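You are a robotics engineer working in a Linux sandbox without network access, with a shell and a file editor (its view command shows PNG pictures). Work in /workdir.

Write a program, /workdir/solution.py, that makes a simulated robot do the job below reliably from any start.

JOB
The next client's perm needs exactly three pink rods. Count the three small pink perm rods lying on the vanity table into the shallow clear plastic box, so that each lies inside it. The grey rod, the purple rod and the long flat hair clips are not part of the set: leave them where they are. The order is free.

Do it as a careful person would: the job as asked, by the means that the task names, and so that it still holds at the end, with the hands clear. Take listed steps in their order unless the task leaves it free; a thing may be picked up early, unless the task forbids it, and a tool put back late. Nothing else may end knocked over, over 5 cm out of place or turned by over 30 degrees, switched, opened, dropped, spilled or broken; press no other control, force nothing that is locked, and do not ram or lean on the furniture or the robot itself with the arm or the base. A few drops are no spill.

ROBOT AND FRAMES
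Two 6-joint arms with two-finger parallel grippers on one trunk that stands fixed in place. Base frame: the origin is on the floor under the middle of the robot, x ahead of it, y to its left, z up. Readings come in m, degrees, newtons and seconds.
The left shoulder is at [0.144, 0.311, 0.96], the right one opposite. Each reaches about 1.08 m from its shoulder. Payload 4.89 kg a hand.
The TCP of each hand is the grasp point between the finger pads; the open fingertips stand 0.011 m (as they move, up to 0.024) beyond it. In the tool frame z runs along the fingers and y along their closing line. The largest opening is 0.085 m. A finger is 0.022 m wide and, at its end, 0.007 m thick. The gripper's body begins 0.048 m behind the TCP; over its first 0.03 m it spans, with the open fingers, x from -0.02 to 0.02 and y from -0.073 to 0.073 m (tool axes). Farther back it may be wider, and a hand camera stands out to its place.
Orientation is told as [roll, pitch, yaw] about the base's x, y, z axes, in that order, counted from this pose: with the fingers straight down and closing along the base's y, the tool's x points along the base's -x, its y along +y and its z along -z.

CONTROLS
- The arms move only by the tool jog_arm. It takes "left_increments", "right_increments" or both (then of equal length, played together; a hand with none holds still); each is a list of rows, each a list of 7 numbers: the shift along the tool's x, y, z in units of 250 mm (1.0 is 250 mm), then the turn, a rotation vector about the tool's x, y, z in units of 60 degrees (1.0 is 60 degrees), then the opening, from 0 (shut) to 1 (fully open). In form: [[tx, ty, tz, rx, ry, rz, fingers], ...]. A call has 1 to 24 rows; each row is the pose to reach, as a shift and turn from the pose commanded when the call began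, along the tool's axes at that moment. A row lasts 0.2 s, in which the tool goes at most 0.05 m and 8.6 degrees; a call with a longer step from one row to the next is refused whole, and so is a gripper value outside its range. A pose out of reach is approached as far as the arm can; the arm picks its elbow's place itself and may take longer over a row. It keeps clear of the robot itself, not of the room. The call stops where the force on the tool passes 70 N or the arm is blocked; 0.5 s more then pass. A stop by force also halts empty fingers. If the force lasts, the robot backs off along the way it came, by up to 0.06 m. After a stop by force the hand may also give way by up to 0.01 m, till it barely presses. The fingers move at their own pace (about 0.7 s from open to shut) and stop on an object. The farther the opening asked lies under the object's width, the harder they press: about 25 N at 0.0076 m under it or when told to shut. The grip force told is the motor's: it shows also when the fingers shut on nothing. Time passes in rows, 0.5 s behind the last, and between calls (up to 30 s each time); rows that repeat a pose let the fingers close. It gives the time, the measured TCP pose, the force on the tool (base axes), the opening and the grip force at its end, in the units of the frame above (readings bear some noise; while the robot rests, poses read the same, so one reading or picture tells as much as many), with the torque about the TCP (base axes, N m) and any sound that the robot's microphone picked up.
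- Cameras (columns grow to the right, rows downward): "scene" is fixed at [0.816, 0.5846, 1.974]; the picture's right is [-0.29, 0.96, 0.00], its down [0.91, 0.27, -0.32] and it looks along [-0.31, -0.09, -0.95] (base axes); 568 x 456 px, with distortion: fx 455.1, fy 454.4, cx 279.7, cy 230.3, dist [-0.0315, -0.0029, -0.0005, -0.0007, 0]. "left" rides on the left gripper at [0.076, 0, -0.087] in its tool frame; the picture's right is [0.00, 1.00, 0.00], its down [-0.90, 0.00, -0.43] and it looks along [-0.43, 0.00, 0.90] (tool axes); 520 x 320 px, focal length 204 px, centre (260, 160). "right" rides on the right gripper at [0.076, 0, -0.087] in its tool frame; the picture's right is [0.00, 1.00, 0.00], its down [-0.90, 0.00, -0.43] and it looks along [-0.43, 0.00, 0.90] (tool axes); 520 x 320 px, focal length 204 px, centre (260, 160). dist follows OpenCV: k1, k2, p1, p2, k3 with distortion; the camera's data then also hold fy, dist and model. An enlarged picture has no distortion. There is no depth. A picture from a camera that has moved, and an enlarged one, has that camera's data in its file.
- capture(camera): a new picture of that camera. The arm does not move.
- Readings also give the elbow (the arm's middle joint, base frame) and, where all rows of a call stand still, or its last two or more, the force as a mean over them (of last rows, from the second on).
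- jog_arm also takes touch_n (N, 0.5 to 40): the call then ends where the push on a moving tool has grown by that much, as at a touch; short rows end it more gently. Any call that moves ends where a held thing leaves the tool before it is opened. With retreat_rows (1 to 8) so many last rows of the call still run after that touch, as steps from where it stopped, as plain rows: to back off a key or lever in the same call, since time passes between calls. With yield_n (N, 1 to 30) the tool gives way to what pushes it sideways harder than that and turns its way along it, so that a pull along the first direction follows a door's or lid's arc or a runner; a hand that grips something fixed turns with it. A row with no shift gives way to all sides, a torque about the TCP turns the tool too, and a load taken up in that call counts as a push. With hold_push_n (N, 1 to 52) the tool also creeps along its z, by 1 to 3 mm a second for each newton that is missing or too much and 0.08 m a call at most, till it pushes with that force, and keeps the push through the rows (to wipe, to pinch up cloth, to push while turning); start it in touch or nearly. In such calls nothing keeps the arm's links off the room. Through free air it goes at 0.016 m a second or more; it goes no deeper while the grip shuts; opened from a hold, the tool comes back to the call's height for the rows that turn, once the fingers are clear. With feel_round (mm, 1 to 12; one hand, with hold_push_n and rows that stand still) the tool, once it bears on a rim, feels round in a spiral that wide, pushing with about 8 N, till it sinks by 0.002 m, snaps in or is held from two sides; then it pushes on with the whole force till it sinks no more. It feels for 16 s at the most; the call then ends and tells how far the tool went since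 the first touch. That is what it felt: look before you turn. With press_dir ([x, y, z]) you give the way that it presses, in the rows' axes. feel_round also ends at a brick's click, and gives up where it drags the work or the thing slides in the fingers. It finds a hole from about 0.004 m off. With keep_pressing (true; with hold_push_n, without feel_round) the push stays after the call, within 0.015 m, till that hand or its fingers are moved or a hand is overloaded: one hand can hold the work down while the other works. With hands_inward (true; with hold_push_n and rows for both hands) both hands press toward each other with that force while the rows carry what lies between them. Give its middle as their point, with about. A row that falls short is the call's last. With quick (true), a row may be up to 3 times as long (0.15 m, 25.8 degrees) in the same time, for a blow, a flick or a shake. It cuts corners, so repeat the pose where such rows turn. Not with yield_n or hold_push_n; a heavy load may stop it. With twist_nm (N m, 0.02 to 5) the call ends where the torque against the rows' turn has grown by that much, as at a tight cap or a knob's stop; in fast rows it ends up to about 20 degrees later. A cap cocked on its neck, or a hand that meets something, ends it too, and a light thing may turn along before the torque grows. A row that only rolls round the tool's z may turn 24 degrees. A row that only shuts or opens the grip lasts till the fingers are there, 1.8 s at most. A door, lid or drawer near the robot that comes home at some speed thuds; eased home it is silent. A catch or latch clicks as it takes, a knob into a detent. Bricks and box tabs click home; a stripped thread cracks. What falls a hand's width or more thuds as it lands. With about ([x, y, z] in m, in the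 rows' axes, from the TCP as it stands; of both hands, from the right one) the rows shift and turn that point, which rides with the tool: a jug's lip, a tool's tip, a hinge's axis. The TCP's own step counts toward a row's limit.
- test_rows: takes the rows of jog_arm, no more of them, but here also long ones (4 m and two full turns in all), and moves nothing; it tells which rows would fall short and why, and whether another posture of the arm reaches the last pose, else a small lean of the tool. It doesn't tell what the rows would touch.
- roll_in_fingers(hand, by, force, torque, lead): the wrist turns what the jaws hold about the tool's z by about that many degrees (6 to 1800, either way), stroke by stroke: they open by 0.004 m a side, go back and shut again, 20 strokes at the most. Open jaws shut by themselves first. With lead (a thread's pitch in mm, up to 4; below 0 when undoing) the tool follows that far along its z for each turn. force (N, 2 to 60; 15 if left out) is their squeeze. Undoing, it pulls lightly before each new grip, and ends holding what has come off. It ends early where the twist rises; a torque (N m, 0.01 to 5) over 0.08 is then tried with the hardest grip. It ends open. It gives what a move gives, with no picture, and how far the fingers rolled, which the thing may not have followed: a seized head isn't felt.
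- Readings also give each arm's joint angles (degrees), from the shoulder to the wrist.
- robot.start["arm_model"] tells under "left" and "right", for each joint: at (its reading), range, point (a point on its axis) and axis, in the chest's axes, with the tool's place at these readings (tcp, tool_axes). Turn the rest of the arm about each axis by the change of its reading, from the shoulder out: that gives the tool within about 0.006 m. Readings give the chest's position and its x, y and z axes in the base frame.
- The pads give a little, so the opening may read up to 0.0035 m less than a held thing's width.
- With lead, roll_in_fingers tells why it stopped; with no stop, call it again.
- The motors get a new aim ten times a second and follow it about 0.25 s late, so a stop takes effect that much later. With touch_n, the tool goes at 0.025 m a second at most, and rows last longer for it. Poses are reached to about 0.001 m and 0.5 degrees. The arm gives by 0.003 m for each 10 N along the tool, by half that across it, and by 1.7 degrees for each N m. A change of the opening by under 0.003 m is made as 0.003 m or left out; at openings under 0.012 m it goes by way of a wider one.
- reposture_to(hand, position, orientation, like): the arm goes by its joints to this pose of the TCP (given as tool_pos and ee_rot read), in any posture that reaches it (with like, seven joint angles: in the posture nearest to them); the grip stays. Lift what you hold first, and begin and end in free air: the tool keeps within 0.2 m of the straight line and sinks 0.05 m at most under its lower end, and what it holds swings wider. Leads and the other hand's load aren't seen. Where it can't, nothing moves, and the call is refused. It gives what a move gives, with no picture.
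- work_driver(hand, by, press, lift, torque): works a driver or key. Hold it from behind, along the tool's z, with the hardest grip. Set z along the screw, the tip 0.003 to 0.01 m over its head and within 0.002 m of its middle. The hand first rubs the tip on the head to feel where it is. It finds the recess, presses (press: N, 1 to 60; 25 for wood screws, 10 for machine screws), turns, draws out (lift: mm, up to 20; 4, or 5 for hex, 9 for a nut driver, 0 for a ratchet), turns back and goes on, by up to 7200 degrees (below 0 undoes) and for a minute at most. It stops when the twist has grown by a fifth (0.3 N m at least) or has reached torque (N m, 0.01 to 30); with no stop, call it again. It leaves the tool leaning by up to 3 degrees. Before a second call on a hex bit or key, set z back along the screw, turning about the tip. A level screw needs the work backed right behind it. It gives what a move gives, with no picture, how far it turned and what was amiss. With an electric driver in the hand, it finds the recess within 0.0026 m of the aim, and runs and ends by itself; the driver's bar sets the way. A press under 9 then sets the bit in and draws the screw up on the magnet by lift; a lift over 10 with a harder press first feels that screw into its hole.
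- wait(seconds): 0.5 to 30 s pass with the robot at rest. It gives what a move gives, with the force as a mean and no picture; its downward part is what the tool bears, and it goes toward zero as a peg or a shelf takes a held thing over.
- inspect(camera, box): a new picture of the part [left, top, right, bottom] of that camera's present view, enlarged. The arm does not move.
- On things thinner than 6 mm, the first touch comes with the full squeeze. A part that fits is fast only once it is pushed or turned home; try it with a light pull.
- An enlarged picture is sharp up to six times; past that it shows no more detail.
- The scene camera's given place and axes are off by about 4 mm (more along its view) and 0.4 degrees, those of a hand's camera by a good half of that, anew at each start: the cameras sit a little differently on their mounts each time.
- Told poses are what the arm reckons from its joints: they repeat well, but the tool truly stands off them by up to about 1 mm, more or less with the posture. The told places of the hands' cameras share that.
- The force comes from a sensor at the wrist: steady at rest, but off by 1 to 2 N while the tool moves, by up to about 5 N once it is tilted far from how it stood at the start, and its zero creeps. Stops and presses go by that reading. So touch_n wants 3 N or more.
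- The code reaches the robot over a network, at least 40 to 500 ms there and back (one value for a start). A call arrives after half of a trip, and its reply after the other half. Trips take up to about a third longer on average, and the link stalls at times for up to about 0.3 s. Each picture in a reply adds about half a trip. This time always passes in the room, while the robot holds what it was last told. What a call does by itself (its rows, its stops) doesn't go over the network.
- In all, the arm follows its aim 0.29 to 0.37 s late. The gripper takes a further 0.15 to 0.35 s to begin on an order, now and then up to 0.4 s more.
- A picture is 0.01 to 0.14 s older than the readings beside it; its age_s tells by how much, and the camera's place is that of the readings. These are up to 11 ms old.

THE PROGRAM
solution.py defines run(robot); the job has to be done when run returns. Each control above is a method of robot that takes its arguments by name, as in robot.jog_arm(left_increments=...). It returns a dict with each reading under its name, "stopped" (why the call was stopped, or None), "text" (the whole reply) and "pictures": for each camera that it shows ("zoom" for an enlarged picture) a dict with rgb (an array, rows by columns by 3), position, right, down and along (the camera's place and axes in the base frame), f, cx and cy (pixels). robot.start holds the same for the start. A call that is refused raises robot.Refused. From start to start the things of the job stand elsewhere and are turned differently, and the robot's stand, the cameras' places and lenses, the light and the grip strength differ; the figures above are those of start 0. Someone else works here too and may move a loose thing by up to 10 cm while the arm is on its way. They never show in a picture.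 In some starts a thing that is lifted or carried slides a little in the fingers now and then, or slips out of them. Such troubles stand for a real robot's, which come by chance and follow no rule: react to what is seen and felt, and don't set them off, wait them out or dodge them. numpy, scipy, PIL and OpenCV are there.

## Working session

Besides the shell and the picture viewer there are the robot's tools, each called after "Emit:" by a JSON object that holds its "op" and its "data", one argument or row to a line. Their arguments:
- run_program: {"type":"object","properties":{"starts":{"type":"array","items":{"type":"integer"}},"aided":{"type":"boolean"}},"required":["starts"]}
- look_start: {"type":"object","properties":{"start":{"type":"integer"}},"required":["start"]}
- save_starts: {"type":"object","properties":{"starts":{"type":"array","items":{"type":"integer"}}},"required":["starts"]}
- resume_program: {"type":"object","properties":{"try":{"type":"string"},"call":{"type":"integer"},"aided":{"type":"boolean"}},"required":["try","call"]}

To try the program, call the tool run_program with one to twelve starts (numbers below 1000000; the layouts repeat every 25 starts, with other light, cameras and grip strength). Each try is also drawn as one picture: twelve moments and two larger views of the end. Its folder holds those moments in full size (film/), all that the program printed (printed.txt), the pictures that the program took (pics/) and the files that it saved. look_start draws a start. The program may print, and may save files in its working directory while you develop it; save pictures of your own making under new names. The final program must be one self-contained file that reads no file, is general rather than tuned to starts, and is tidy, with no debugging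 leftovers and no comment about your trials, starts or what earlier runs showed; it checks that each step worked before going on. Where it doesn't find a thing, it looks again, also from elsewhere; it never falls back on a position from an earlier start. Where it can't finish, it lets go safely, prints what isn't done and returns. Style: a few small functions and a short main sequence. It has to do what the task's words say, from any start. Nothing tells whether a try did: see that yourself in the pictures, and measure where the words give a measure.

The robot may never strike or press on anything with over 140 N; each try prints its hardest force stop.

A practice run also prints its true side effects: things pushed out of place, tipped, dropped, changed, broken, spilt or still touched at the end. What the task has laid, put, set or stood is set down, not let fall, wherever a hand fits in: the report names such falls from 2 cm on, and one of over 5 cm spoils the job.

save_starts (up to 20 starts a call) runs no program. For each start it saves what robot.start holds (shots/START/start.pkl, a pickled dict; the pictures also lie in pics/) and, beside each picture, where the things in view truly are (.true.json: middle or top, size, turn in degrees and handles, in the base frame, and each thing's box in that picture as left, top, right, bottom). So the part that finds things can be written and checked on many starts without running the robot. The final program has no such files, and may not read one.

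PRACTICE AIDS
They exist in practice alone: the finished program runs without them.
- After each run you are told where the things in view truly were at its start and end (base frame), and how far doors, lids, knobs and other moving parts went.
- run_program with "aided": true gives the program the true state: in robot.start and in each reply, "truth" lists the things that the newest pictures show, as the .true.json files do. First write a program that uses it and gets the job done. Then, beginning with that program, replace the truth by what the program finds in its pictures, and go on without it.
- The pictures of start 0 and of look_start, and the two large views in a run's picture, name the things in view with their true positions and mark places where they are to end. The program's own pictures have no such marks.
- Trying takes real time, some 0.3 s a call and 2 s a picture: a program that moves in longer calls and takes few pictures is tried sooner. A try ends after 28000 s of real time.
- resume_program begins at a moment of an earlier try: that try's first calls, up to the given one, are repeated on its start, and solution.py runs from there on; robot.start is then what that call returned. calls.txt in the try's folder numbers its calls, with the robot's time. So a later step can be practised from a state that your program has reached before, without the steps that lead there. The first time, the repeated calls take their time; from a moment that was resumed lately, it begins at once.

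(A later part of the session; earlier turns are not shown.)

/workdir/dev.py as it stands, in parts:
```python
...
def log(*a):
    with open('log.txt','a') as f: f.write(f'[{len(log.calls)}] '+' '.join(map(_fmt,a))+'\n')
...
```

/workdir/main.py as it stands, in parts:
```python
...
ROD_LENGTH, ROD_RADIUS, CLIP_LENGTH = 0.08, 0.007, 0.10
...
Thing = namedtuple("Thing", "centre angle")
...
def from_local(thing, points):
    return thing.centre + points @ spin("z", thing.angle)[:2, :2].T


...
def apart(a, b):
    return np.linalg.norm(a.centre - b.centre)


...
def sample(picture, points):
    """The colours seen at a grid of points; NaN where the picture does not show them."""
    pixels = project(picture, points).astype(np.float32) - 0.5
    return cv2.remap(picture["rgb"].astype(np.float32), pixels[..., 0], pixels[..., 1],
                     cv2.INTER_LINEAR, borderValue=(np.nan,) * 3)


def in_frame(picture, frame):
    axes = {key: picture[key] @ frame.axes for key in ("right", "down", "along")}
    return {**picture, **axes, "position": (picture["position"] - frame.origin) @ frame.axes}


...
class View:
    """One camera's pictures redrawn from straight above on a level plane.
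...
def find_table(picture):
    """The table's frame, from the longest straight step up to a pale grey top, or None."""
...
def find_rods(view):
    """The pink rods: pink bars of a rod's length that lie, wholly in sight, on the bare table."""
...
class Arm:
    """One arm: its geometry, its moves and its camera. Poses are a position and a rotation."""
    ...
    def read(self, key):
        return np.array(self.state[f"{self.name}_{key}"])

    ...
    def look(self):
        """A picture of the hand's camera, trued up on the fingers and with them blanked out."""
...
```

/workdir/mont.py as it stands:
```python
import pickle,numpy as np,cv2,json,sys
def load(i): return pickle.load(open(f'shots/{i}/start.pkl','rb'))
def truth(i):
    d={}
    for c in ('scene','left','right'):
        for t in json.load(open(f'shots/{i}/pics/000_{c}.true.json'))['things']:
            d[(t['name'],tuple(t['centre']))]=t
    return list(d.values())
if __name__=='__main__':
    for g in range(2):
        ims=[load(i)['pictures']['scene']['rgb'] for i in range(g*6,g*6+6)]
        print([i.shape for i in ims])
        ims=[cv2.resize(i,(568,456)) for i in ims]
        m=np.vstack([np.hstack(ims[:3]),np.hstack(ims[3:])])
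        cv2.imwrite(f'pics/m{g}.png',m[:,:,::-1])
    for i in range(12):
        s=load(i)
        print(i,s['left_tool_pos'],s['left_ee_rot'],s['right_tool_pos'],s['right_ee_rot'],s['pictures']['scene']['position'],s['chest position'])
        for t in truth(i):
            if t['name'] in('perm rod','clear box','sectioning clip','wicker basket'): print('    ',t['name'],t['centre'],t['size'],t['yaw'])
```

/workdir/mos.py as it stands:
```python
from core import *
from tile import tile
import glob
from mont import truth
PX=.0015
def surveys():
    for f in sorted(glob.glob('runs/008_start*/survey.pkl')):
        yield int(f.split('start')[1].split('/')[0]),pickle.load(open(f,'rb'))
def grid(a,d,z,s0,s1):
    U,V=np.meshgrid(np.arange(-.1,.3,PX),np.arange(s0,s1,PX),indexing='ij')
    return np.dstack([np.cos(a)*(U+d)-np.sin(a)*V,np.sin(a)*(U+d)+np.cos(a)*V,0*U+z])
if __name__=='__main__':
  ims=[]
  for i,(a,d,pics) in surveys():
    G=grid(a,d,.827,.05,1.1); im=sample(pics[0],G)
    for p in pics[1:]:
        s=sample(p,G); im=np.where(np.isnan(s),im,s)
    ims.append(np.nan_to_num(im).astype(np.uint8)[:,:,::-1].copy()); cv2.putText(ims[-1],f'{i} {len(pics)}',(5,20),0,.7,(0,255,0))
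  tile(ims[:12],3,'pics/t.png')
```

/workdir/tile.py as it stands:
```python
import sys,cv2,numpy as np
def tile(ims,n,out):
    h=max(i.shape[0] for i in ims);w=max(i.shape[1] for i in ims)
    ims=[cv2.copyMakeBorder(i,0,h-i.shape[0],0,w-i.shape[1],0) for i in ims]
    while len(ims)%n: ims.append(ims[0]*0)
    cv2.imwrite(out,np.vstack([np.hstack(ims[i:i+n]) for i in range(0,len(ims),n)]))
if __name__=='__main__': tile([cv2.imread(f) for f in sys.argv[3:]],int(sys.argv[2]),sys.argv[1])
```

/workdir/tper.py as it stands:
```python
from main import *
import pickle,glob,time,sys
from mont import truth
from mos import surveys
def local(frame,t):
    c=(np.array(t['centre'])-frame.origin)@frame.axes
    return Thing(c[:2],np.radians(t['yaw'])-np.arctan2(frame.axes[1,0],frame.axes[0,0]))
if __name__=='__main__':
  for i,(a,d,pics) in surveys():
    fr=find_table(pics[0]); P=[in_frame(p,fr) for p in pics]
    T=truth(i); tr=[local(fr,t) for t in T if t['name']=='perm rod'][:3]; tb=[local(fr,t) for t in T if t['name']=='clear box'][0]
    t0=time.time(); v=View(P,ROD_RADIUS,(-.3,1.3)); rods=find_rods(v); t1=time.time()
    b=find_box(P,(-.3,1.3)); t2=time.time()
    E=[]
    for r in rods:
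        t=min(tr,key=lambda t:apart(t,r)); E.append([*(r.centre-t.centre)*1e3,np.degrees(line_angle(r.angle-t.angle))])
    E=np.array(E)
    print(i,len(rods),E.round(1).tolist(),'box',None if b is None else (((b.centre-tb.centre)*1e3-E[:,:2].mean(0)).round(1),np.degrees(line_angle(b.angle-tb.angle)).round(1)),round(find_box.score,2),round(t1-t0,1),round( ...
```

Emit:
{"op": "run_program", "data": {
  "starts": [100,103,105]
}}

```text
start 100: the program ran to its end; ended at 220 s after 113 calls; force stops 0; side effects: none; picture: runs/009_start100/film.png
truly, at the start (base frame, m): perm rod middle [0.603, 0.605, 0.828], turned -98.0 degrees; clear box middle [0.578, 0.415, 0.837], turned -169.0 degrees; perm rod middle [0.686, 0.275, 0.828], turned -7.0 degrees; perm rod middle [0.59, 0.206, 0.828], turned -140.0 degrees; perm rod middle [0.534, 0.772, 0.828], turned -113.0 degrees; perm rod middle [0.55, 1.028, 0.828], turned -95.0 degrees; pleated face mask middle [0.691, -0.099, 1.143], turned -83.0 degrees; right glass cabinet door middle [0.722, -0.246, 1.282], turned to 7.0 degrees (shut 0.0, open 100.0); sectioning clip lever middle [0.67, 0.11, 0.832], turned to -0.0 degrees (shut 0.0, open 30.0); sectioning clip lever middle [0.7, 0.04, 0.832], turned to -0.0 degrees (shut 0.0, open 30.0); sectioning clip middle [0.67, 0.11, 0.821], turned -70.0 degrees; cotton wool pack middle [0.765, 0.64, 0.876]; sectioning clip middle [0.7, 0.04, 0.821], turned -115.0 degrees; lattice table bin middle [0.825, 0.015, 0.915], turned -90.0 degrees; make-up brush middle [0.823, 0.118, 0.909], turned -64.0 degrees; threading cotton spool middle [0.735, 0.74, 0.855], turned -90.0 degrees
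truly, at the end (base frame, m): perm rod middle [0.629, 0.435, 0.831], turned -169.0 degrees; clear box middle [0.578, 0.415, 0.837], turned -169.0 degrees; perm rod middle [0.54, 0.434, 0.831], turned 12.0 degrees; perm rod middle [0.564, 0.394, 0.831], turned -169.0 degrees; perm rod middle [0.534, 0.772, 0.828], turned -113.0 degrees; perm rod middle [0.55, 1.028, 0.828], turned -95.0 degrees; pleated face mask middle [0.691, -0.099, 1.143], turned -83.0 degrees
truly, parts that move: right glass cabinet door turns from 0 (shut) to 100 (open) degrees: 7 at the start, 7 to 7 on the way, 7 at the end; sectioning clip lever turns from 0 (shut) to 30 (open) degrees: -0 at the start, -0 to -0 on the way, -0 at the end; sectioning clip lever turns from 0 (shut) to 30 (open) degrees: -0 at the start, -0 to -0 on the way, -0 at the end; sectioning clip lever turns from 0 (shut) to 30 (open) degrees: -0 at the start, -0 to -0 on the way, -0 at the end; reclining chair leg rest turns from 0 (shut) to 44 (open) degrees: -0 at the start, -0 to -0 on the way, -0 at the end
Done: three pink rods lie in the box.

start 103: the program ran to its end; ended at 187 s after 86 calls; force stops 0; side effects: none; picture: runs/009_start103/film.png
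truly, at the start (base frame, m): perm rod middle [0.96, 0.106, 0.828], turned 11.0 degrees; clear box middle [0.827, -0.068, 0.837], turned 127.0 degrees; perm rod middle [0.818, -0.23, 0.828], turned -128.0 degrees; perm rod middle [0.653, -0.201, 0.828], turned 110.0 degrees; perm rod middle [1.18, 0.219, 0.828], turned 25.0 degrees; perm rod middle [1.14, 0.284, 0.828], turned 38.0 degrees; pleated face mask middle [0.525, -0.523, 1.143], turned -128.0 degrees; sectioning clip lever middle [0.658, -0.361, 0.832], turned to -0.0 degrees (shut 0.0, open 30.0); sectioning clip lever middle [0.629, -0.431, 0.832], turned to -0.0 degrees (shut 0.0, open 30.0); sectioning clip middle [0.658, -0.36, 0.821], turned -115.0 degrees; sectioning clip middle [0.629, -0.431, 0.821], turned -160.0 degrees; lattice table bin middle [0.7, -0.537, 0.915], turned -135.0 degrees; make-up brush middle [0.772, -0.462, 0.909], turned -109.0 degrees; right glass cabinet door middle [0.443, -0.649, 1.282], turned to 7.0 degrees (shut 0.0, open 100.0); comb middle [0.801, -0.468, 0.914], turned 66.0 degrees; lattice brush pot middle [0.785, -0.466, 0.878], turned -135.0 degrees
truly, at the end (base frame, m): perm rod middle [0.824, -0.05, 0.831], turned -52.0 degrees; clear box middle [0.827, -0.068, 0.837], turned 127.0 degrees; perm rod middle [0.797, -0.053, 0.831], turned -53.0 degrees; perm rod middle [0.859, -0.112, 0.831], turned -143.0 degrees; perm rod middle [1.18, 0.219, 0.828], turned 25.0 degrees; perm rod middle [1.14, 0.284, 0.828], turned 38.0 degrees; pleated face mask middle [0.525, -0.523, 1.143], turned -128.0 degrees; right glass cabinet door middle [0.443, -0.649, 1.282], turned to 7.0 degrees (shut 0.0, open 100.0); sectioning clip lever middle [0.629, -0.431, 0.832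], turned to -0.0 degrees (shut 0.0, open 30.0); sectioning clip middle [0.629, -0.431, 0.821], turned -160.0 degrees; sectioning clip lever middle [0.658, -0.361, 0.832], turned to -0.0 degrees (shut 0.0, open 30.0); sectioning clip middle [0.658, -0.36, 0.821], turned -115.0 degrees; powder compact lid middle [0.578, -0.627, 0.85], turned to -0.0 degrees (shut 0.0, open 115.0); nail polish bottle middle [0.525, -0.673, 0.872], turned -135.0 degrees; lattice table bin middle [0.7, -0.537, 0.915], turned -135.0 degrees
truly, parts that move: sectioning clip lever turns from 0 (shut) to 30 (open) degrees: -0 at the start, -0 to -0 on the way, -0 at the end; sectioning clip lever turns from 0 (shut) to 30 (open) degrees: -0 at the start, -0 to -0 on the way, -0 at the end; right glass cabinet door turns from 0 (shut) to 100 (open) degrees: 7 at the start, 7 to 7 on the way, 7 at the end; powder compact lid turns from 0 (shut) to 115 (open) degrees: -0 at the start, -0 to -0 on the way, -0 at the end; sectioning clip lever turns from 0 (shut) to 30 (open) degrees: -0 at the start, -0 to -0 on the way, -0 at the end; reclining chair leg rest turns from 0 (shut) to 44 (open) degrees: -0 at the start, -0 to -0 on the way, -0 at the end
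Done: three pink rods lie in the box.

start 105: the program ran to its end; ended at 908 s after 401 calls; force stops 0; side effects: none; picture: runs/009_start105/film.png
truly, at the start (base frame, m): perm rod middle [1.092, 0.238, 0.828], turned -96.0 degrees; clear box middle [0.884, -0.004, 0.837], turned -95.0 degrees; perm rod middle [0.593, -0.273, 0.828], turned -111.0 degrees; perm rod middle [0.829, -0.17, 0.828], turned 123.0 degrees; perm rod middle [1.083, 0.12, 0.828], turned 176.0 degrees; perm rod middle [1.194, 0.285, 0.828], turned 80.0 degrees; pleated face mask middle [0.525, -0.523, 1.143], turned -128.0 degrees; sectioning clip lever middle [0.657, -0.361, 0.832], turned to -0.0 degrees (shut 0.0, open 30.0); sectioning clip middle [0.658, -0.361, 0.821], turned -115.0 degrees; sectioning clip lever middle [0.629, -0.431, 0.832], turned to -0.0 degrees (shut 0.0, open 30.0); sectioning clip middle [0.629, -0.431, 0.821], turned -160.0 degrees; make-up brush middle [0.772, -0.463, 0.909], turned -109.0 degrees; paper tissue middle [0.858, -0.319, 0.884], its own corners [[0.936, -0.256, 0.889], [0.874, -0.343, 0.889], [0.778, -0.383, 0.885], [0.832, -0.278, 0.823]], 76% lying open; lattice table bin middle [0.7, -0.537, 0.915], turned -135.0 degrees; comb middle [0.801, -0.469, 0.914], turned 66.0 degrees
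truly, at the end (base frame, m): perm rod middle [1.087, 0.238, 0.827], turned -95.0 degrees; clear box middle [0.884, -0.005, 0.837], turned -96.0 degrees; perm rod middle [0.894, 0.04, 0.831], turned -50.0 degrees; perm rod middle [0.879, -0.056, 0.831], turned 115.0 degrees; perm rod middle [1.083, 0.12, 0.828], turned 176.0 degrees; perm rod middle [1.194, 0.285, 0.828], turned 80.0 degrees; pleated face mask middle [0.525, -0.523, 1.143], turned -128.0 degrees; right glass cabinet door middle [0.443, -0.649, 1.282], turned to 7.0 degrees (shut 0.0, open 100.0); sectioning clip lever middle [0.629, -0.431, 0.832], turned to -0.0 degrees (shut 0.0, open 30.0); sectioning clip lever middle [0.657, -0.361, 0.832], turned to -0.0 degrees (shut 0.0, open 30.0); sectioning clip middle [0.629, -0.431, 0.821], turned -160.0 degrees; sectioning clip middle [0.658, -0.361, 0.821], turned -115.0 degrees
truly, parts that move: sectioning clip lever turns from 0 (shut) to 30 (open) degrees: -0 at the start, -0 to -0 on the way, -0 at the end; sectioning clip lever turns from 0 (shut) to 30 (open) degrees: -0 at the start, -0 to -0 on the way, -0 at the end; right glass cabinet door turns from 0 (shut) to 100 (open) degrees: 7 at the start, 7 to 7 on the way, 7 at the end; top left vanity drawer slides from 0 (shut) to 310 (open) mm: 0 at the start, 0 to 0 on the way, 0 at the end; sectioning clip lever turns from 0 (shut) to 30 (open) degrees: -0 at the start, -0 to -0 on the way, -0 at the end; reclining chair leg rest turns from 0 (shut) to 44 (open) degrees: -0 at the start, -0 to -0 on the way, -0 at the end
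Not done: 2 of 3 pink rods were seen in the box.
```

```bash
cd /workdir && cat runs/009_start100/log.txt; echo; cat runs/009_start103/log.txt; echo; head -50 runs/009_start105/log.txt
```

```text
[9] survey (0.089,0.430,11) [(0.078,0.211,40) (0.090,0.607,83) (0.172,0.280,-7)] 0.417
[9] plan (0.172,0.280,-7) left skew/lean/roll [0.0 0.0 0.0] 0.014 0.5408
[15] grasp left err [-0.2 -0.3 0.1] open 0.0141 [-0.2 -0.1 0.5] seen (0.161,0.278,-7)
[18] box (0.077,0.428,11) (0.072,0.421,11) 0.2878 spot [30.0 -13.0]
[20] box (0.072,0.421,11) (0.090,0.425,11) 0.2972 spot [30.0 0.0]
[22] box (0.090,0.425,11) (0.068,0.420,11) 0.2809 spot [15.0 0.0]
[24] box (0.068,0.420,11) (0.086,0.424,11) 0.2917 spot [30.0 0.0]
[26] box (0.086,0.424,11) (0.077,0.422,11) 0.2841 spot [15.0 0.0]
[28] down [-0.2 0.9 0.1] None 0.0136 [-0.1 0.3 0.9]
[40] survey (0.077,0.428,11) [(0.066,0.208,40) (0.078,0.605,83) (0.160,0.274,-7)] 0.4137
[40] plan (0.078,0.605,83) left skew/lean/roll [0.0 8.0 -8.0] 0.014 1.538
[46] grasp left err [0.2 0.0 0.8] open 0.0144 [-0.2 0.5 1.1] seen (0.074,0.607,84)
[49] box (0.073,0.430,11) (0.102,0.428,12) 0.293 spot [30.0 13.0]
[51] box (0.102,0.428,12) (0.092,0.426,12) 0.2902 spot [-0.0 13.0]
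[53] box (0.092,0.426,12) (0.104,0.428,11) 0.2846 spot [15.0 13.0]
[55] box (0.104,0.428,11) (0.102,0.428,12) 0.2907 spot [0.0 13.0]
[56] STOP jog_arm stopped in row 4 (left hand): the force on the tool changed by as much as was asked; the commanded pose now lies on the row's line, as far along as th
[56] down [0.1 0.1 1.4] stopped in row 4 (left hand): the force on the tool changed by as much as was asked; the commanded pose now lies on the row's line, as far along as th 0.0141 [-0.1 0.6 1.6]
[67] survey (0.049,0.425,11) [(0.062,0.210,40) (0.099,0.437,12) (0.157,0.276,-7)] 0.4248
[67] plan (0.062,0.210,40) left skew/lean/roll [0.0 0.0 0.0] 0.014 1.081
[73] grasp left err [-0.7 0.0 -0.3] open 0.0136 [0.0 0.7 0.9] seen (0.065,0.209,40)
[76] box (0.051,0.424,11) (0.050,0.416,11) 0.5076 spot [-15.0 -13.0]
[78] box (0.050,0.416,11) (0.050,0.416,11) 0.4639 spot [-15.0 -13.0]
[79] down [-0.3 -0.4 0.3] None 0.0136 [-0.3 0.4 0.1]
[90] survey (0.075,0.429,11) [(0.037,0.395,11) (0.101,0.436,12) (0.158,0.275,-7)] 0.4291
[90] plan (0.158,0.275,-7) left skew/lean/roll [16.0 0.0 0.0] 0.014 3.231
[96] grasp left err [-0.3 0.0 0.6] open 0.016 [-0.2 0.1 0.4] seen (0.161,0.274,-7)
[99] box (0.078,0.427,11) (0.050,0.416,12) 0.4881 spot [-45.0 13.0]
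[101] box (0.050,0.416,12) (0.048,0.417,12) 0.452 spot [-30.0 26.0]
[102] down [0.1 -0.0 0.6] None 0.016 [-0.2 0.7 -0.1]
[113] survey (0.054,0.423,11) [(0.014,0.434,12) (0.039,0.394,11) (0.103,0.434,12)] 0.4327

[8] survey (0.074,0.536,-8) [(0.046,0.319,-25) (0.046,0.754,56) (0.183,0.414,-83)] 0.6238
[8] plan (0.046,0.754,56) left skew/lean/roll [0.0 17.0 -8.0] 0.014 2.29
[14] grasp left err [-0.7 0.6 -0.3] open 0.014 [0.5 0.3 0.5] seen (0.041,0.752,56)
[17] box (0.068,0.533,-8) (0.066,0.534,-8) 0.602 spot [15.0 -13.0]
[18] down [-0.1 -0.2 0.5] None 0.014 [0.1 0.5 0.2]
[28] survey (0.068,0.533,-8) [(0.041,0.317,-25) (0.054,0.545,-8) (0.178,0.412,-83)] 0.6196
[28] plan (0.178,0.412,-83) right skew/lean/roll [0.0 17.0 -15.0] 0.014 5.975
[34] grasp right err [0.1 0.1 0.2] open 0 [-0.3 -0.1 10.9] seen (0.178,0.407,-85)
[34] lost at lift 0 None
[44] survey (0.069,0.529,-8) [(0.041,0.312,-25) (0.054,0.540,-8) (0.186,0.409,-85)] 0.6192
[44] plan (0.041,0.312,-25) right skew/lean/roll [0.0 0.0 0.0] 0.014 1.342
[50] grasp right err [0.3 0.0 -0.3] open 0.0137 [-0.4 0.1 0.8] seen (0.039,0.317,-25)
[53] box (0.066,0.534,-8) (0.069,0.530,-8) 0.5086 spot [-60.0 0.0]
[54] down [-0.1 -0.9 0.5] None 0.0137 [0.1 -0.2 1.1]
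[64] survey (0.066,0.534,-8) [(0.052,0.545,-8) (0.121,0.525,82) (0.184,0.414,-85)] 0.6257
[64] plan (0.184,0.414,-85) right skew/lean/roll [0.0 8.0 -8.0] 0.08 23.83
[70] grasp right err [-0.4 -0.0 -0.1] open 0.0799 [0.2 0.3 0.7] seen (0.181,0.413,-84)
[73] box (0.063,0.533,-8) (0.069,0.528,-8) 0.403 spot [15.0 26.0]
[75] box (0.069,0.528,-8) (0.069,0.529,-8) 0.5095 spot [30.0 13.0]
[76] STOP jog_arm stopped in row 4 (right hand): the force on the tool changed by as much as was asked; the commanded pose now lies on the row's line, as far along as t
[76] down [-0.5 0.4 2.0] stopped in row 4 (right hand): the force on the tool changed by as much as was asked; the commanded pose now lies on the row's line, as far along as t 0.0799 [-0.4 0.8 2.2]
[86] survey (0.063,0.533,-8) [(0.032,0.522,-8) (0.049,0.544,-7) (0.118,0.524,82)] 0.6235

[9] survey (0.069,0.608,-51) [(0.042,0.934,-51) (0.050,0.221,-66) (0.144,0.461,-12)] 0.4833
[9] plan (0.042,0.934,-51) left skew/lean/roll [0.0 44.0 -44.0] 0.08 11.48
[15] grasp left err [-0.1 -0.0 0.4] open 0.08 [0.0 0.8 0.9] seen (0.042,0.939,-50)
[18] box (0.069,0.613,-51) (0.066,0.668,40) 0.2922 spot [-15.0 26.0]
[20] box (0.066,0.668,40) (0.066,0.673,38) 0.3768 spot [-30.0 -0.0]
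[22] box (0.066,0.673,38) (0.066,0.674,39) 0.3866 spot [-30.0 -0.0]
[23] STOP jog_arm stopped in row 2 (left hand): the force on the tool changed by as much as was asked; the commanded pose now lies on the row's line, as far along as th
[23] down [0.2 -0.4 24.2] stopped in row 2 (left hand): the force on the tool changed by as much as was asked; the commanded pose now lies on the row's line, as far along as th 0.08 [-1.1 -0.1 2.0]
[26] box (0.066,0.674,39) (0.066,0.674,38) 0.3872 spot [-30.0 0.0]
[27] STOP jog_arm stopped in row 2 (left hand): the force on the tool changed by as much as was asked; the commanded pose now lies on the row's line, as far along as th
[27] down [0.3 0.5 24.6] stopped in row 2 (left hand): the force on the tool changed by as much as was asked; the commanded pose now lies on the row's line, as far along as th 0.08 [-0.9 0.1 0.9]
[30] box (0.066,0.674,38) (0.066,0.675,39) 0.3771 spot [-30.0 -0.0]
[31] STOP jog_arm stopped in row 2 (left hand): the force on the tool changed by as much as was asked; the commanded pose now lies on the row's line, as far along as th
[31] down [0.5 0.4 24.1] stopped in row 2 (left hand): the force on the tool changed by as much as was asked; the commanded pose now lies on the row's line, as far along as th 0.08 [-1.0 0.5 2.1]
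[34] down [0.1 -0.4 0.5] None 0.08 [0.2 0.7 0.3]
[46] survey (0.065,0.620,-51) [(0.038,0.935,-50) (0.050,0.225,-66) (0.144,0.465,-12)] 0.4824
[46] plan (0.144,0.465,-12) right skew/lean/roll [0.0 8.0 0.0] 0.014 0.9273
[52] grasp right err [0.5 0.1 0.1] open 0.0141 [0.1 0.5 0.3] seen (0.138,0.460,-13)
[55] box (0.058,0.615,-51) (0.114,0.607,39) 0.2502 spot [-45.0 0.0]
[57] box (0.114,0.607,39) (0.059,0.614,-52) 0.3005 spot [30.0 -0.0]
[59] box (0.059,0.614,-52) (0.059,0.622,-50) 0.2566 spot [45.0 -0.0]
[61] box (0.059,0.622,-49) (0.059,0.614,-52) 0.2793 spot [45.0 -0.0]
[63] box (0.059,0.614,-52) (0.059,0.621,-50) 0.2566 spot [45.0 0.0]
[65] down [-0.8 -0.0 0.1] None 0.0141 [0.1 0.3 1.4]
[77] survey (0.058,0.615,-50) [(0.032,0.930,-50) (0.044,0.220,-66) (0.136,0.456,-13)] 0.4813
[77] plan (0.044,0.220,-66) right skew/lean/roll [0.0 0.0 0.0] 0.014 1.282
[83] grasp right err [-0.7 0.1 -0.2] open 0.0141 [-0.1 0.2 0.2] seen (0.041,0.220,-67)
[86] box (0.055,0.615,-50) (0.059,0.559,38) 0.376 spot [-30.0 13.0]
[88] box (0.059,0.559,38) (0.066,0.614,-50) 0.4129 spot [15.0 0.0]
[90] box (0.066,0.614,-50) (0.131,0.616,39) 0.3936 spot [-30.0 -13.0]
[92] box (0.131,0.616,39) (0.117,0.605,36) 0.3826 spot [30.0 -0.0]
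[94] box (0.117,0.605,36) (0.117,0.606,39) 0.4098 spot [30.0 -0.0]
[96] down [-0.3 -0.4 0.3] None 0.0137 [0.4 0.3 0.0]
[108] survey (0.055,0.615,-51) [(0.029,0.929,-50) (0.045,0.221,-66) (0.133,0.456,-12)] 0.4775
[108] plan (0.029,0.929,-50) left skew/lean/roll [0.0 44.0 -44.0] 0.08 11.78
[114] grasp left err [-0.3 0.3 0.4] open 0.08 [0.3 0.7 1.0] seen (0.026,0.925,-49)
[117] box (0.053,0.610,-51) (0.068,0.669,39) 0.2555 spot [0.0 13.0]
[119] box (0.068,0.669,39) (0.068,0.673,38) 0.3856 spot [-30.0 -0.0]
[121] box (0.068,0.673,38) (0.068,0.674,38) 0.3493 spot [-30.0 0.0]
[122] STOP jog_arm stopped in row 2 (left hand): the force on the tool changed by as much as was asked; the commanded pose now lies on the row's line, as far along as th
[122] down [0.1 0.7 22.8] stopped in row 2 (left hand): the force on the tool changed by as much as was asked; the commanded pose now lies on the row's line, as far along as th 0.08 [0.1 0.1 1.9]
[125] box (0.068,0.674,38) (0.069,0.675,38) 0.3646 spot [-15.0 -0.0]
[126] STOP jog_arm stopped in row 2 (left hand): the force on the tool changed by as much as was asked; the commanded pose now lies on the row's line, as far along as th
[126] down [-0.3 0.2 37.9] stopped in row 2 (left hand): the force on the tool changed by as much as was asked; the commanded pose now lies on the row's line, as far along as th 0.08 [0.2 0.3 1.4]
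[129] box (0.069,0.675,38) (0.068,0.675,38) 0.3562 spot [-30.0 0.0]
[130] STOP jog_arm stopped in row 2 (left hand): the force on the tool changed by as much as was asked; the commanded pose now lies on the row's line, as far along as th
[130] down [0.3 -0.2 23.7] stopped in row 2 (left hand): the force on the tool changed by as much as was asked; the commanded pose now lies on the row's line, as far along as th 0.08 [0.3 0.3 1.3]
[133] down [0.1 0.3 0.7] None 0.08 [0.0 0.9 2.3]
[145] survey (0.053,0.610,-50) [(0.027,0.925,-51) (0.042,0.216,-66) (0.130,0.451,-13)] 0.471
[145] plan (0.130,0.451,-13) right skew/lean/roll [0.0 0.0 0.0] 0.014 1.679
```

View /workdir/runs/009_start100/film.png

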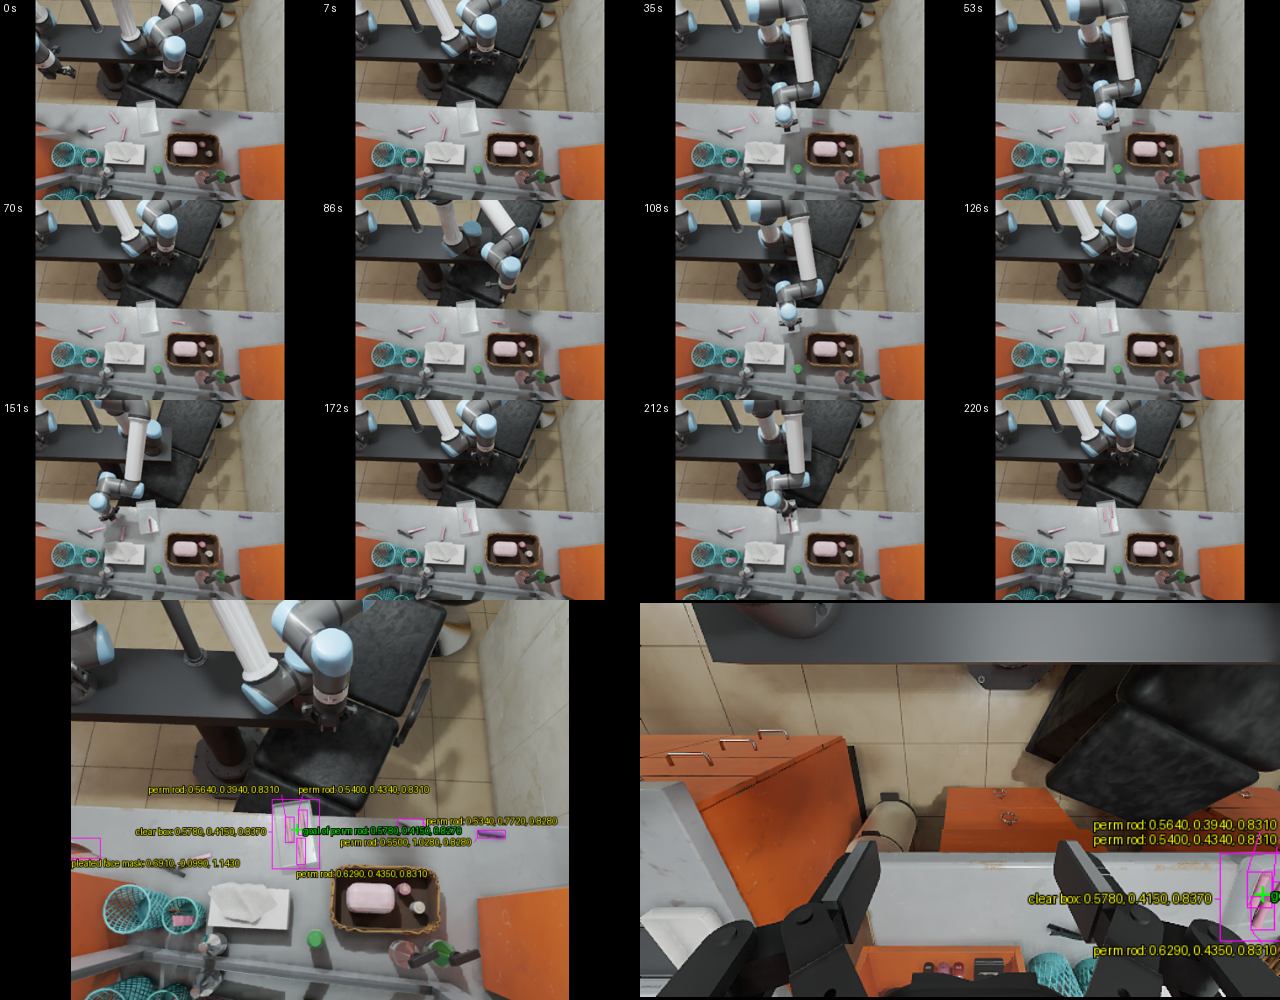

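```bash
cd /workdir && cat > rec.py <<'E'
import pickle,glob,sys,numpy as np,cv2
from tile import tile
def rec(run,start):
    return pickle.load(open(glob.glob(f'runs/{run:03d}_start{start}/rec.pkl')[0],'rb'))
def pic(calls,k):
    return list(calls[k-1][2]['pictures'].values())[0]
if __name__=='__main__':
    ims=[]
    for a in sys.argv[2:]:
        r,s,*ks=map(int,a.split(','))
        st,calls=rec(r,s)
        for k in ks:
            im=pic(calls,k)['rgb'][:,:,::-1].copy(); cv2.putText(im,f'{s}/{k}',(5,20),0,.6,(0,255,0)); ims.append(im)
    tile(ims,int(sys.argv[1]),'pics/t.png')
E
python3 rec.py 3 9,100,18,49,76,99 9,103,17,53,73 9,105,18,22,55,86,90
```

```text
(no output)
```

View /workdir/pics/t.png

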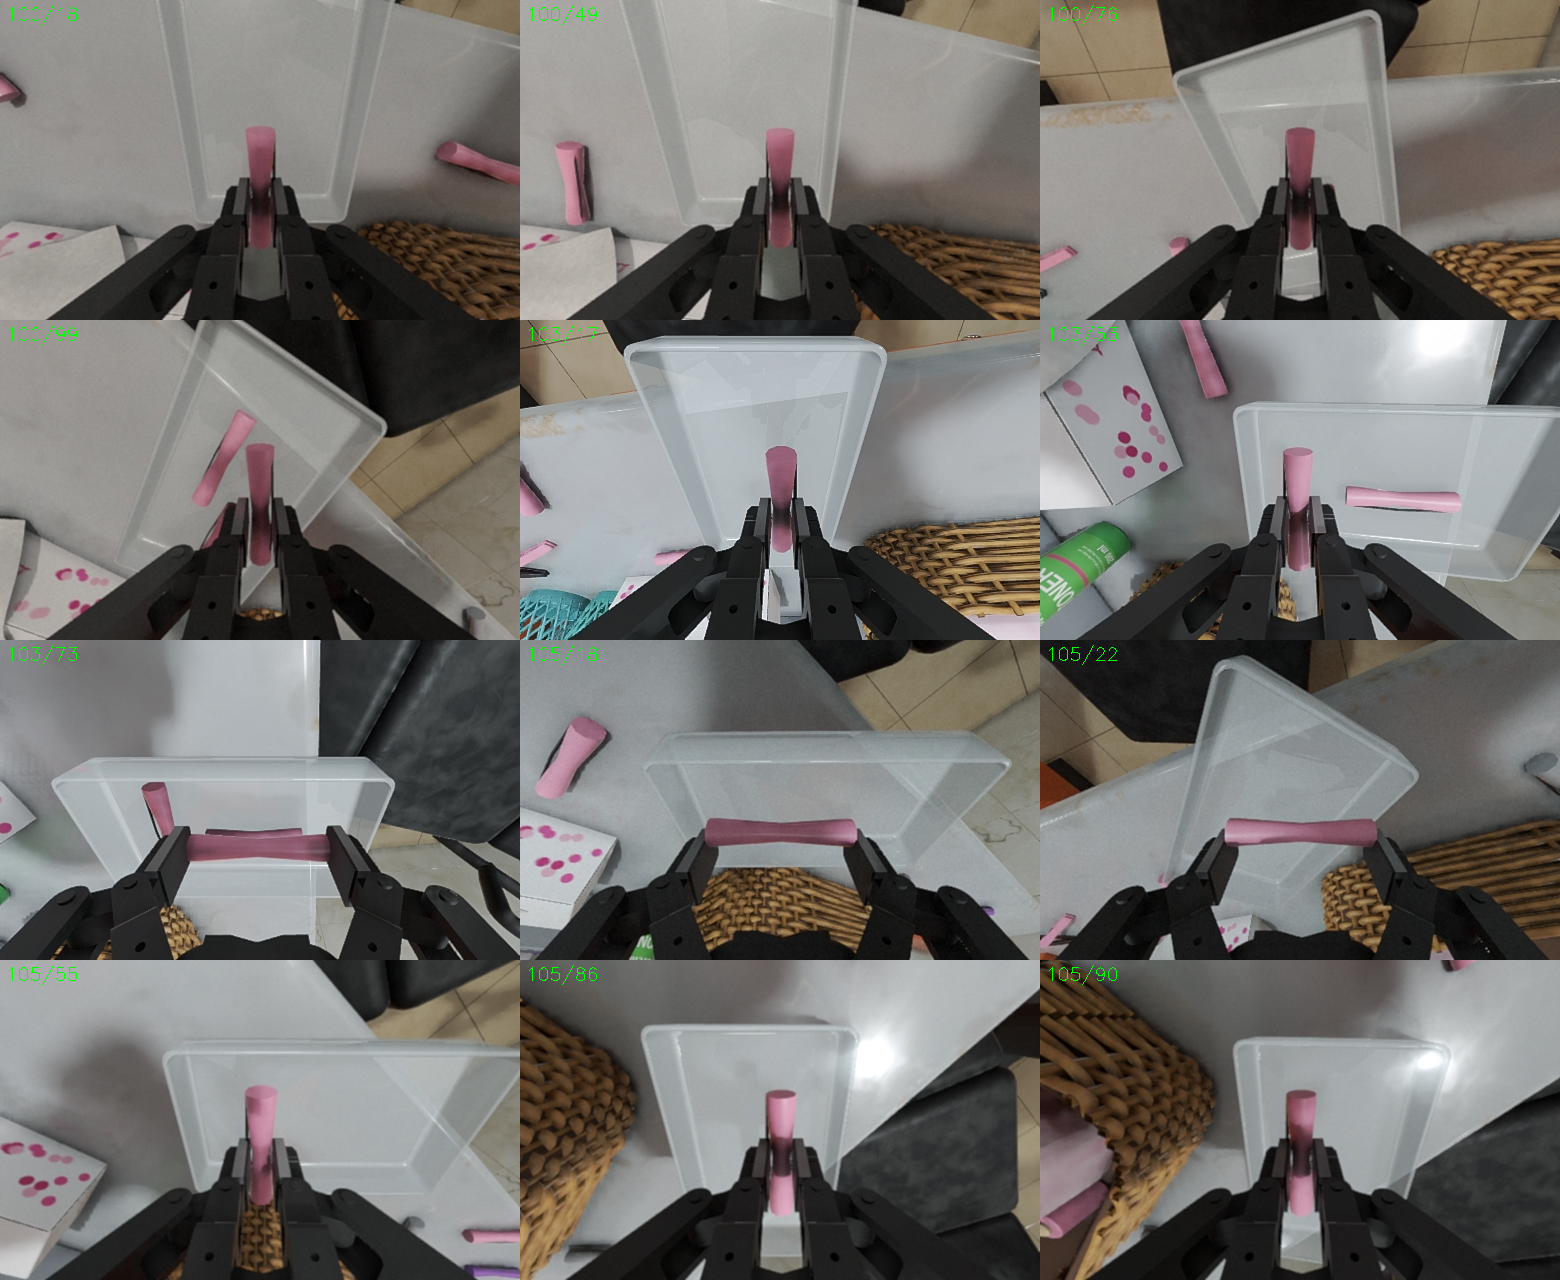

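```bash
cd /workdir && ls runs/009_start100 | head -20; ls runs/009_start100/pics | head; cat > bdata.py <<'E'
"""Data set of box views: (name, kind, pictures in table frame, true box incl. camera shift)."""
from main import *
from rec import rec
from mont import truth
from mos import surveys
from tper import local
import pickle,sys,glob,re
D=[]
def add_scene(name,P,fr,T):
    tr=[local(fr,t) for t in T if t['name']=='perm rod'][:3]; tb=[local(fr,t) for t in T if t['name']=='clear box'][0]
    return tr,tb
def shift_of(P,tr):
    rods=find_rods(View(P,ROD_RADIUS,(-.3,1.3)))
    E=[r.centre-min(tr,key=lambda t:apart(t,r)).centre for r in rods]
    return np.median([e for e in E if np.linalg.norm(e)<.03],0)
for i,(a,d,pics) in surveys():
    fr=find_table(pics[0]); P=[in_frame(p,fr) for p in pics]
    tr,tb=add_scene(i,P,fr,truth(i))
    D.append((f'{i}','scene',P,Thing(tb.centre+shift_of(P,tr),tb.angle)))
for f in sys.argv[1:]:
  for g in sorted(glob.glob(f'runs/{int(f):03d}_start*')):
    s=int(g.split('start')[1]); st,calls=rec(int(f),s); fr=find_table(st['pictures']['scene'])
    tr,tb=add_scene(s,None,fr,truth(s%25)); sh=None
    L=open(g+'/log.txt').read()
    sv=[int(k) for k in re.findall(r'\[(\d+)\] survey',L)]
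    for k in sv[:2]+sv[-1:]:
        j=k-1
        while calls[j][0]=='inspect': j-=1
        P=[in_frame(list(c[2]['pictures'].values())[0],fr) for c in calls[j:k]]
        if sh is None: sh=shift_of(P,tr)
        D.append((f'{s}/{k}','scene',P,Thing(tb.centre+sh,tb.angle)))
    for k in [int(k) for k in re.findall(r'\[(\d+)\] box',L)][:14]:
        n,kw,o=calls[k-1]
        if kw.get('camera')=='scene': continue
        class R: start=st; capture=staticmethod(lambda camera:o)
        arm=Arm(R,kw['camera'],fr); arm.state=[c for c in calls[:k] if c[0]=='jog_arm'][-1][2]
        D.append((f'{s}/{k}','hand',[arm.look()],tb))
pickle.dump(D,open('bdata.pkl','wb')); print(len(D))
E
python3 bdata.py 9
cat > bview.py <<'E'
from main import *
import pickle,sys
from tile import tile
D=pickle.load(open('bdata.pkl','rb')); ims=[]
def crop(P,b,z,px=.0007):
    g=np.dstack(np.meshgrid(np.arange(-.13,.13,px),np.arange(-.09,.09,px))); pts=np.dstack([from_local(b,g),0*g[...,0]+z]); rgb=np.full(pts.shape,np.nan,np.float32)
    for p in P:
        s=sample(p,pts); rgb=np.where(np.isnan(s),rgb,s)
    return rgb
if __name__=='__main__':
  for n,k,P,b in [d for d in D if d[1]==sys.argv[1]][:20]:
    rgb=crop(P,b,.035); m=np.nanmedian(rgb); im=np.clip(np.nan_to_num((rgb-m)*2+128),0,255).astype(np.uint8)[:,:,::-1].copy()
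    for sx,sy in product((-1,1),(-1,1)): cv2.circle(im,(int((.13+sx*.1)/.0007),int((.09+sy*.06)/.0007)),2,(0,0,255),-1)
    cv2.putText(im,n,(5,15),0,.5,(0,255,0)); ims.append(im)
  tile(ims,4,'pics/t.png')
E
python3 bview.py scene
```

```text
calls.txt
film
film.png
log.txt
pics
printed.txt
rec.pkl
solution.py
000_left.json
000_left.png
000_right.json
000_right.png
000_scene.json
000_scene.png
004_scene.json
004_scene.png
005_zoom.json
005_zoom.png
52
```

View /workdir/pics/t.png

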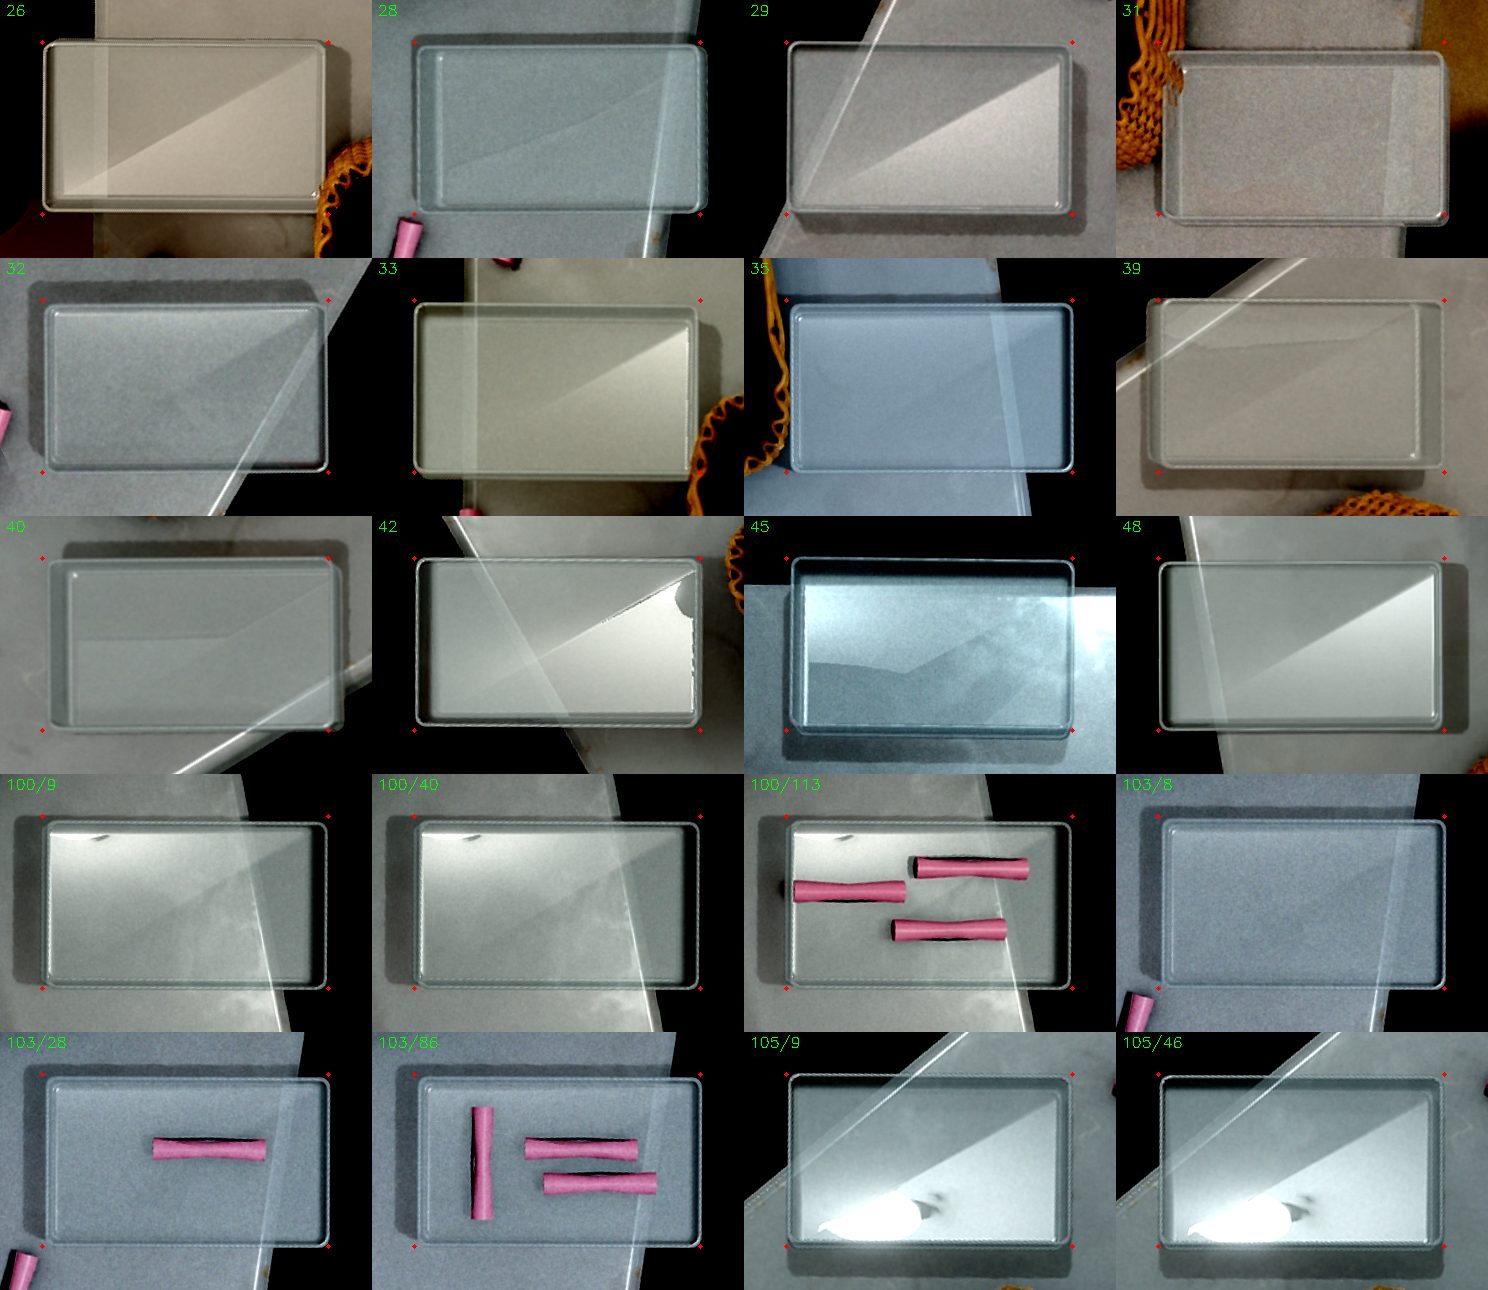

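```bash
cd /workdir && cat > bprof.py <<'E'
from bview import *
import matplotlib; matplotlib.use('Agg'); import matplotlib.pyplot as plt
import warnings; warnings.simplefilter('ignore')
fig,ax=plt.subplots(4,4,figsize=(18,12))
px=.0004
for r,(kind,z) in enumerate([('scene',.035),('scene',.002),('hand',.035),('hand',.002)]):
  for n,k,P,b in [d for d in D if d[1]==kind][:14 if kind=='scene' else 40:1 if kind=='scene' else 2]:
    g=np.log(crop(P,b,z,px).mean(2)+15); X=np.arange(-.13,.13,px); Y=np.arange(-.09,.09,px)
    pa=np.nanmedian(g[abs(Y)<.045],0); pb=np.nanmedian(g[:,abs(X)<.085],1)
    for c,(p,U,h,s) in enumerate([(pa,X,.1,1),(pa,X,.1,-1),(pb,Y,.06,1),(pb,Y,.06,-1)]):
        m=abs(s*U-h)<.016; ax[r,c].plot(s*U[m]*1e3,p[m]-np.nanmedian(p[m]),lw=.8); ax[r,c].set_ylim(-.2,.25); ax[r,c].grid(True); ax[r,c].set_title(f'{kind} {z}')
plt.tight_layout(); plt.savefig('pics/t.png',dpi=90)
E
python3 bprof.py
```

```text
Traceback (most recent call last):
  File "/workdir/bprof.py", line 2, in <module>
    import matplotlib; matplotlib.use('Agg'); import matplotlib.pyplot as plt
    ^^^^^^^^^^^^^^^^^
ModuleNotFoundError: No module named 'matplotlib'
```

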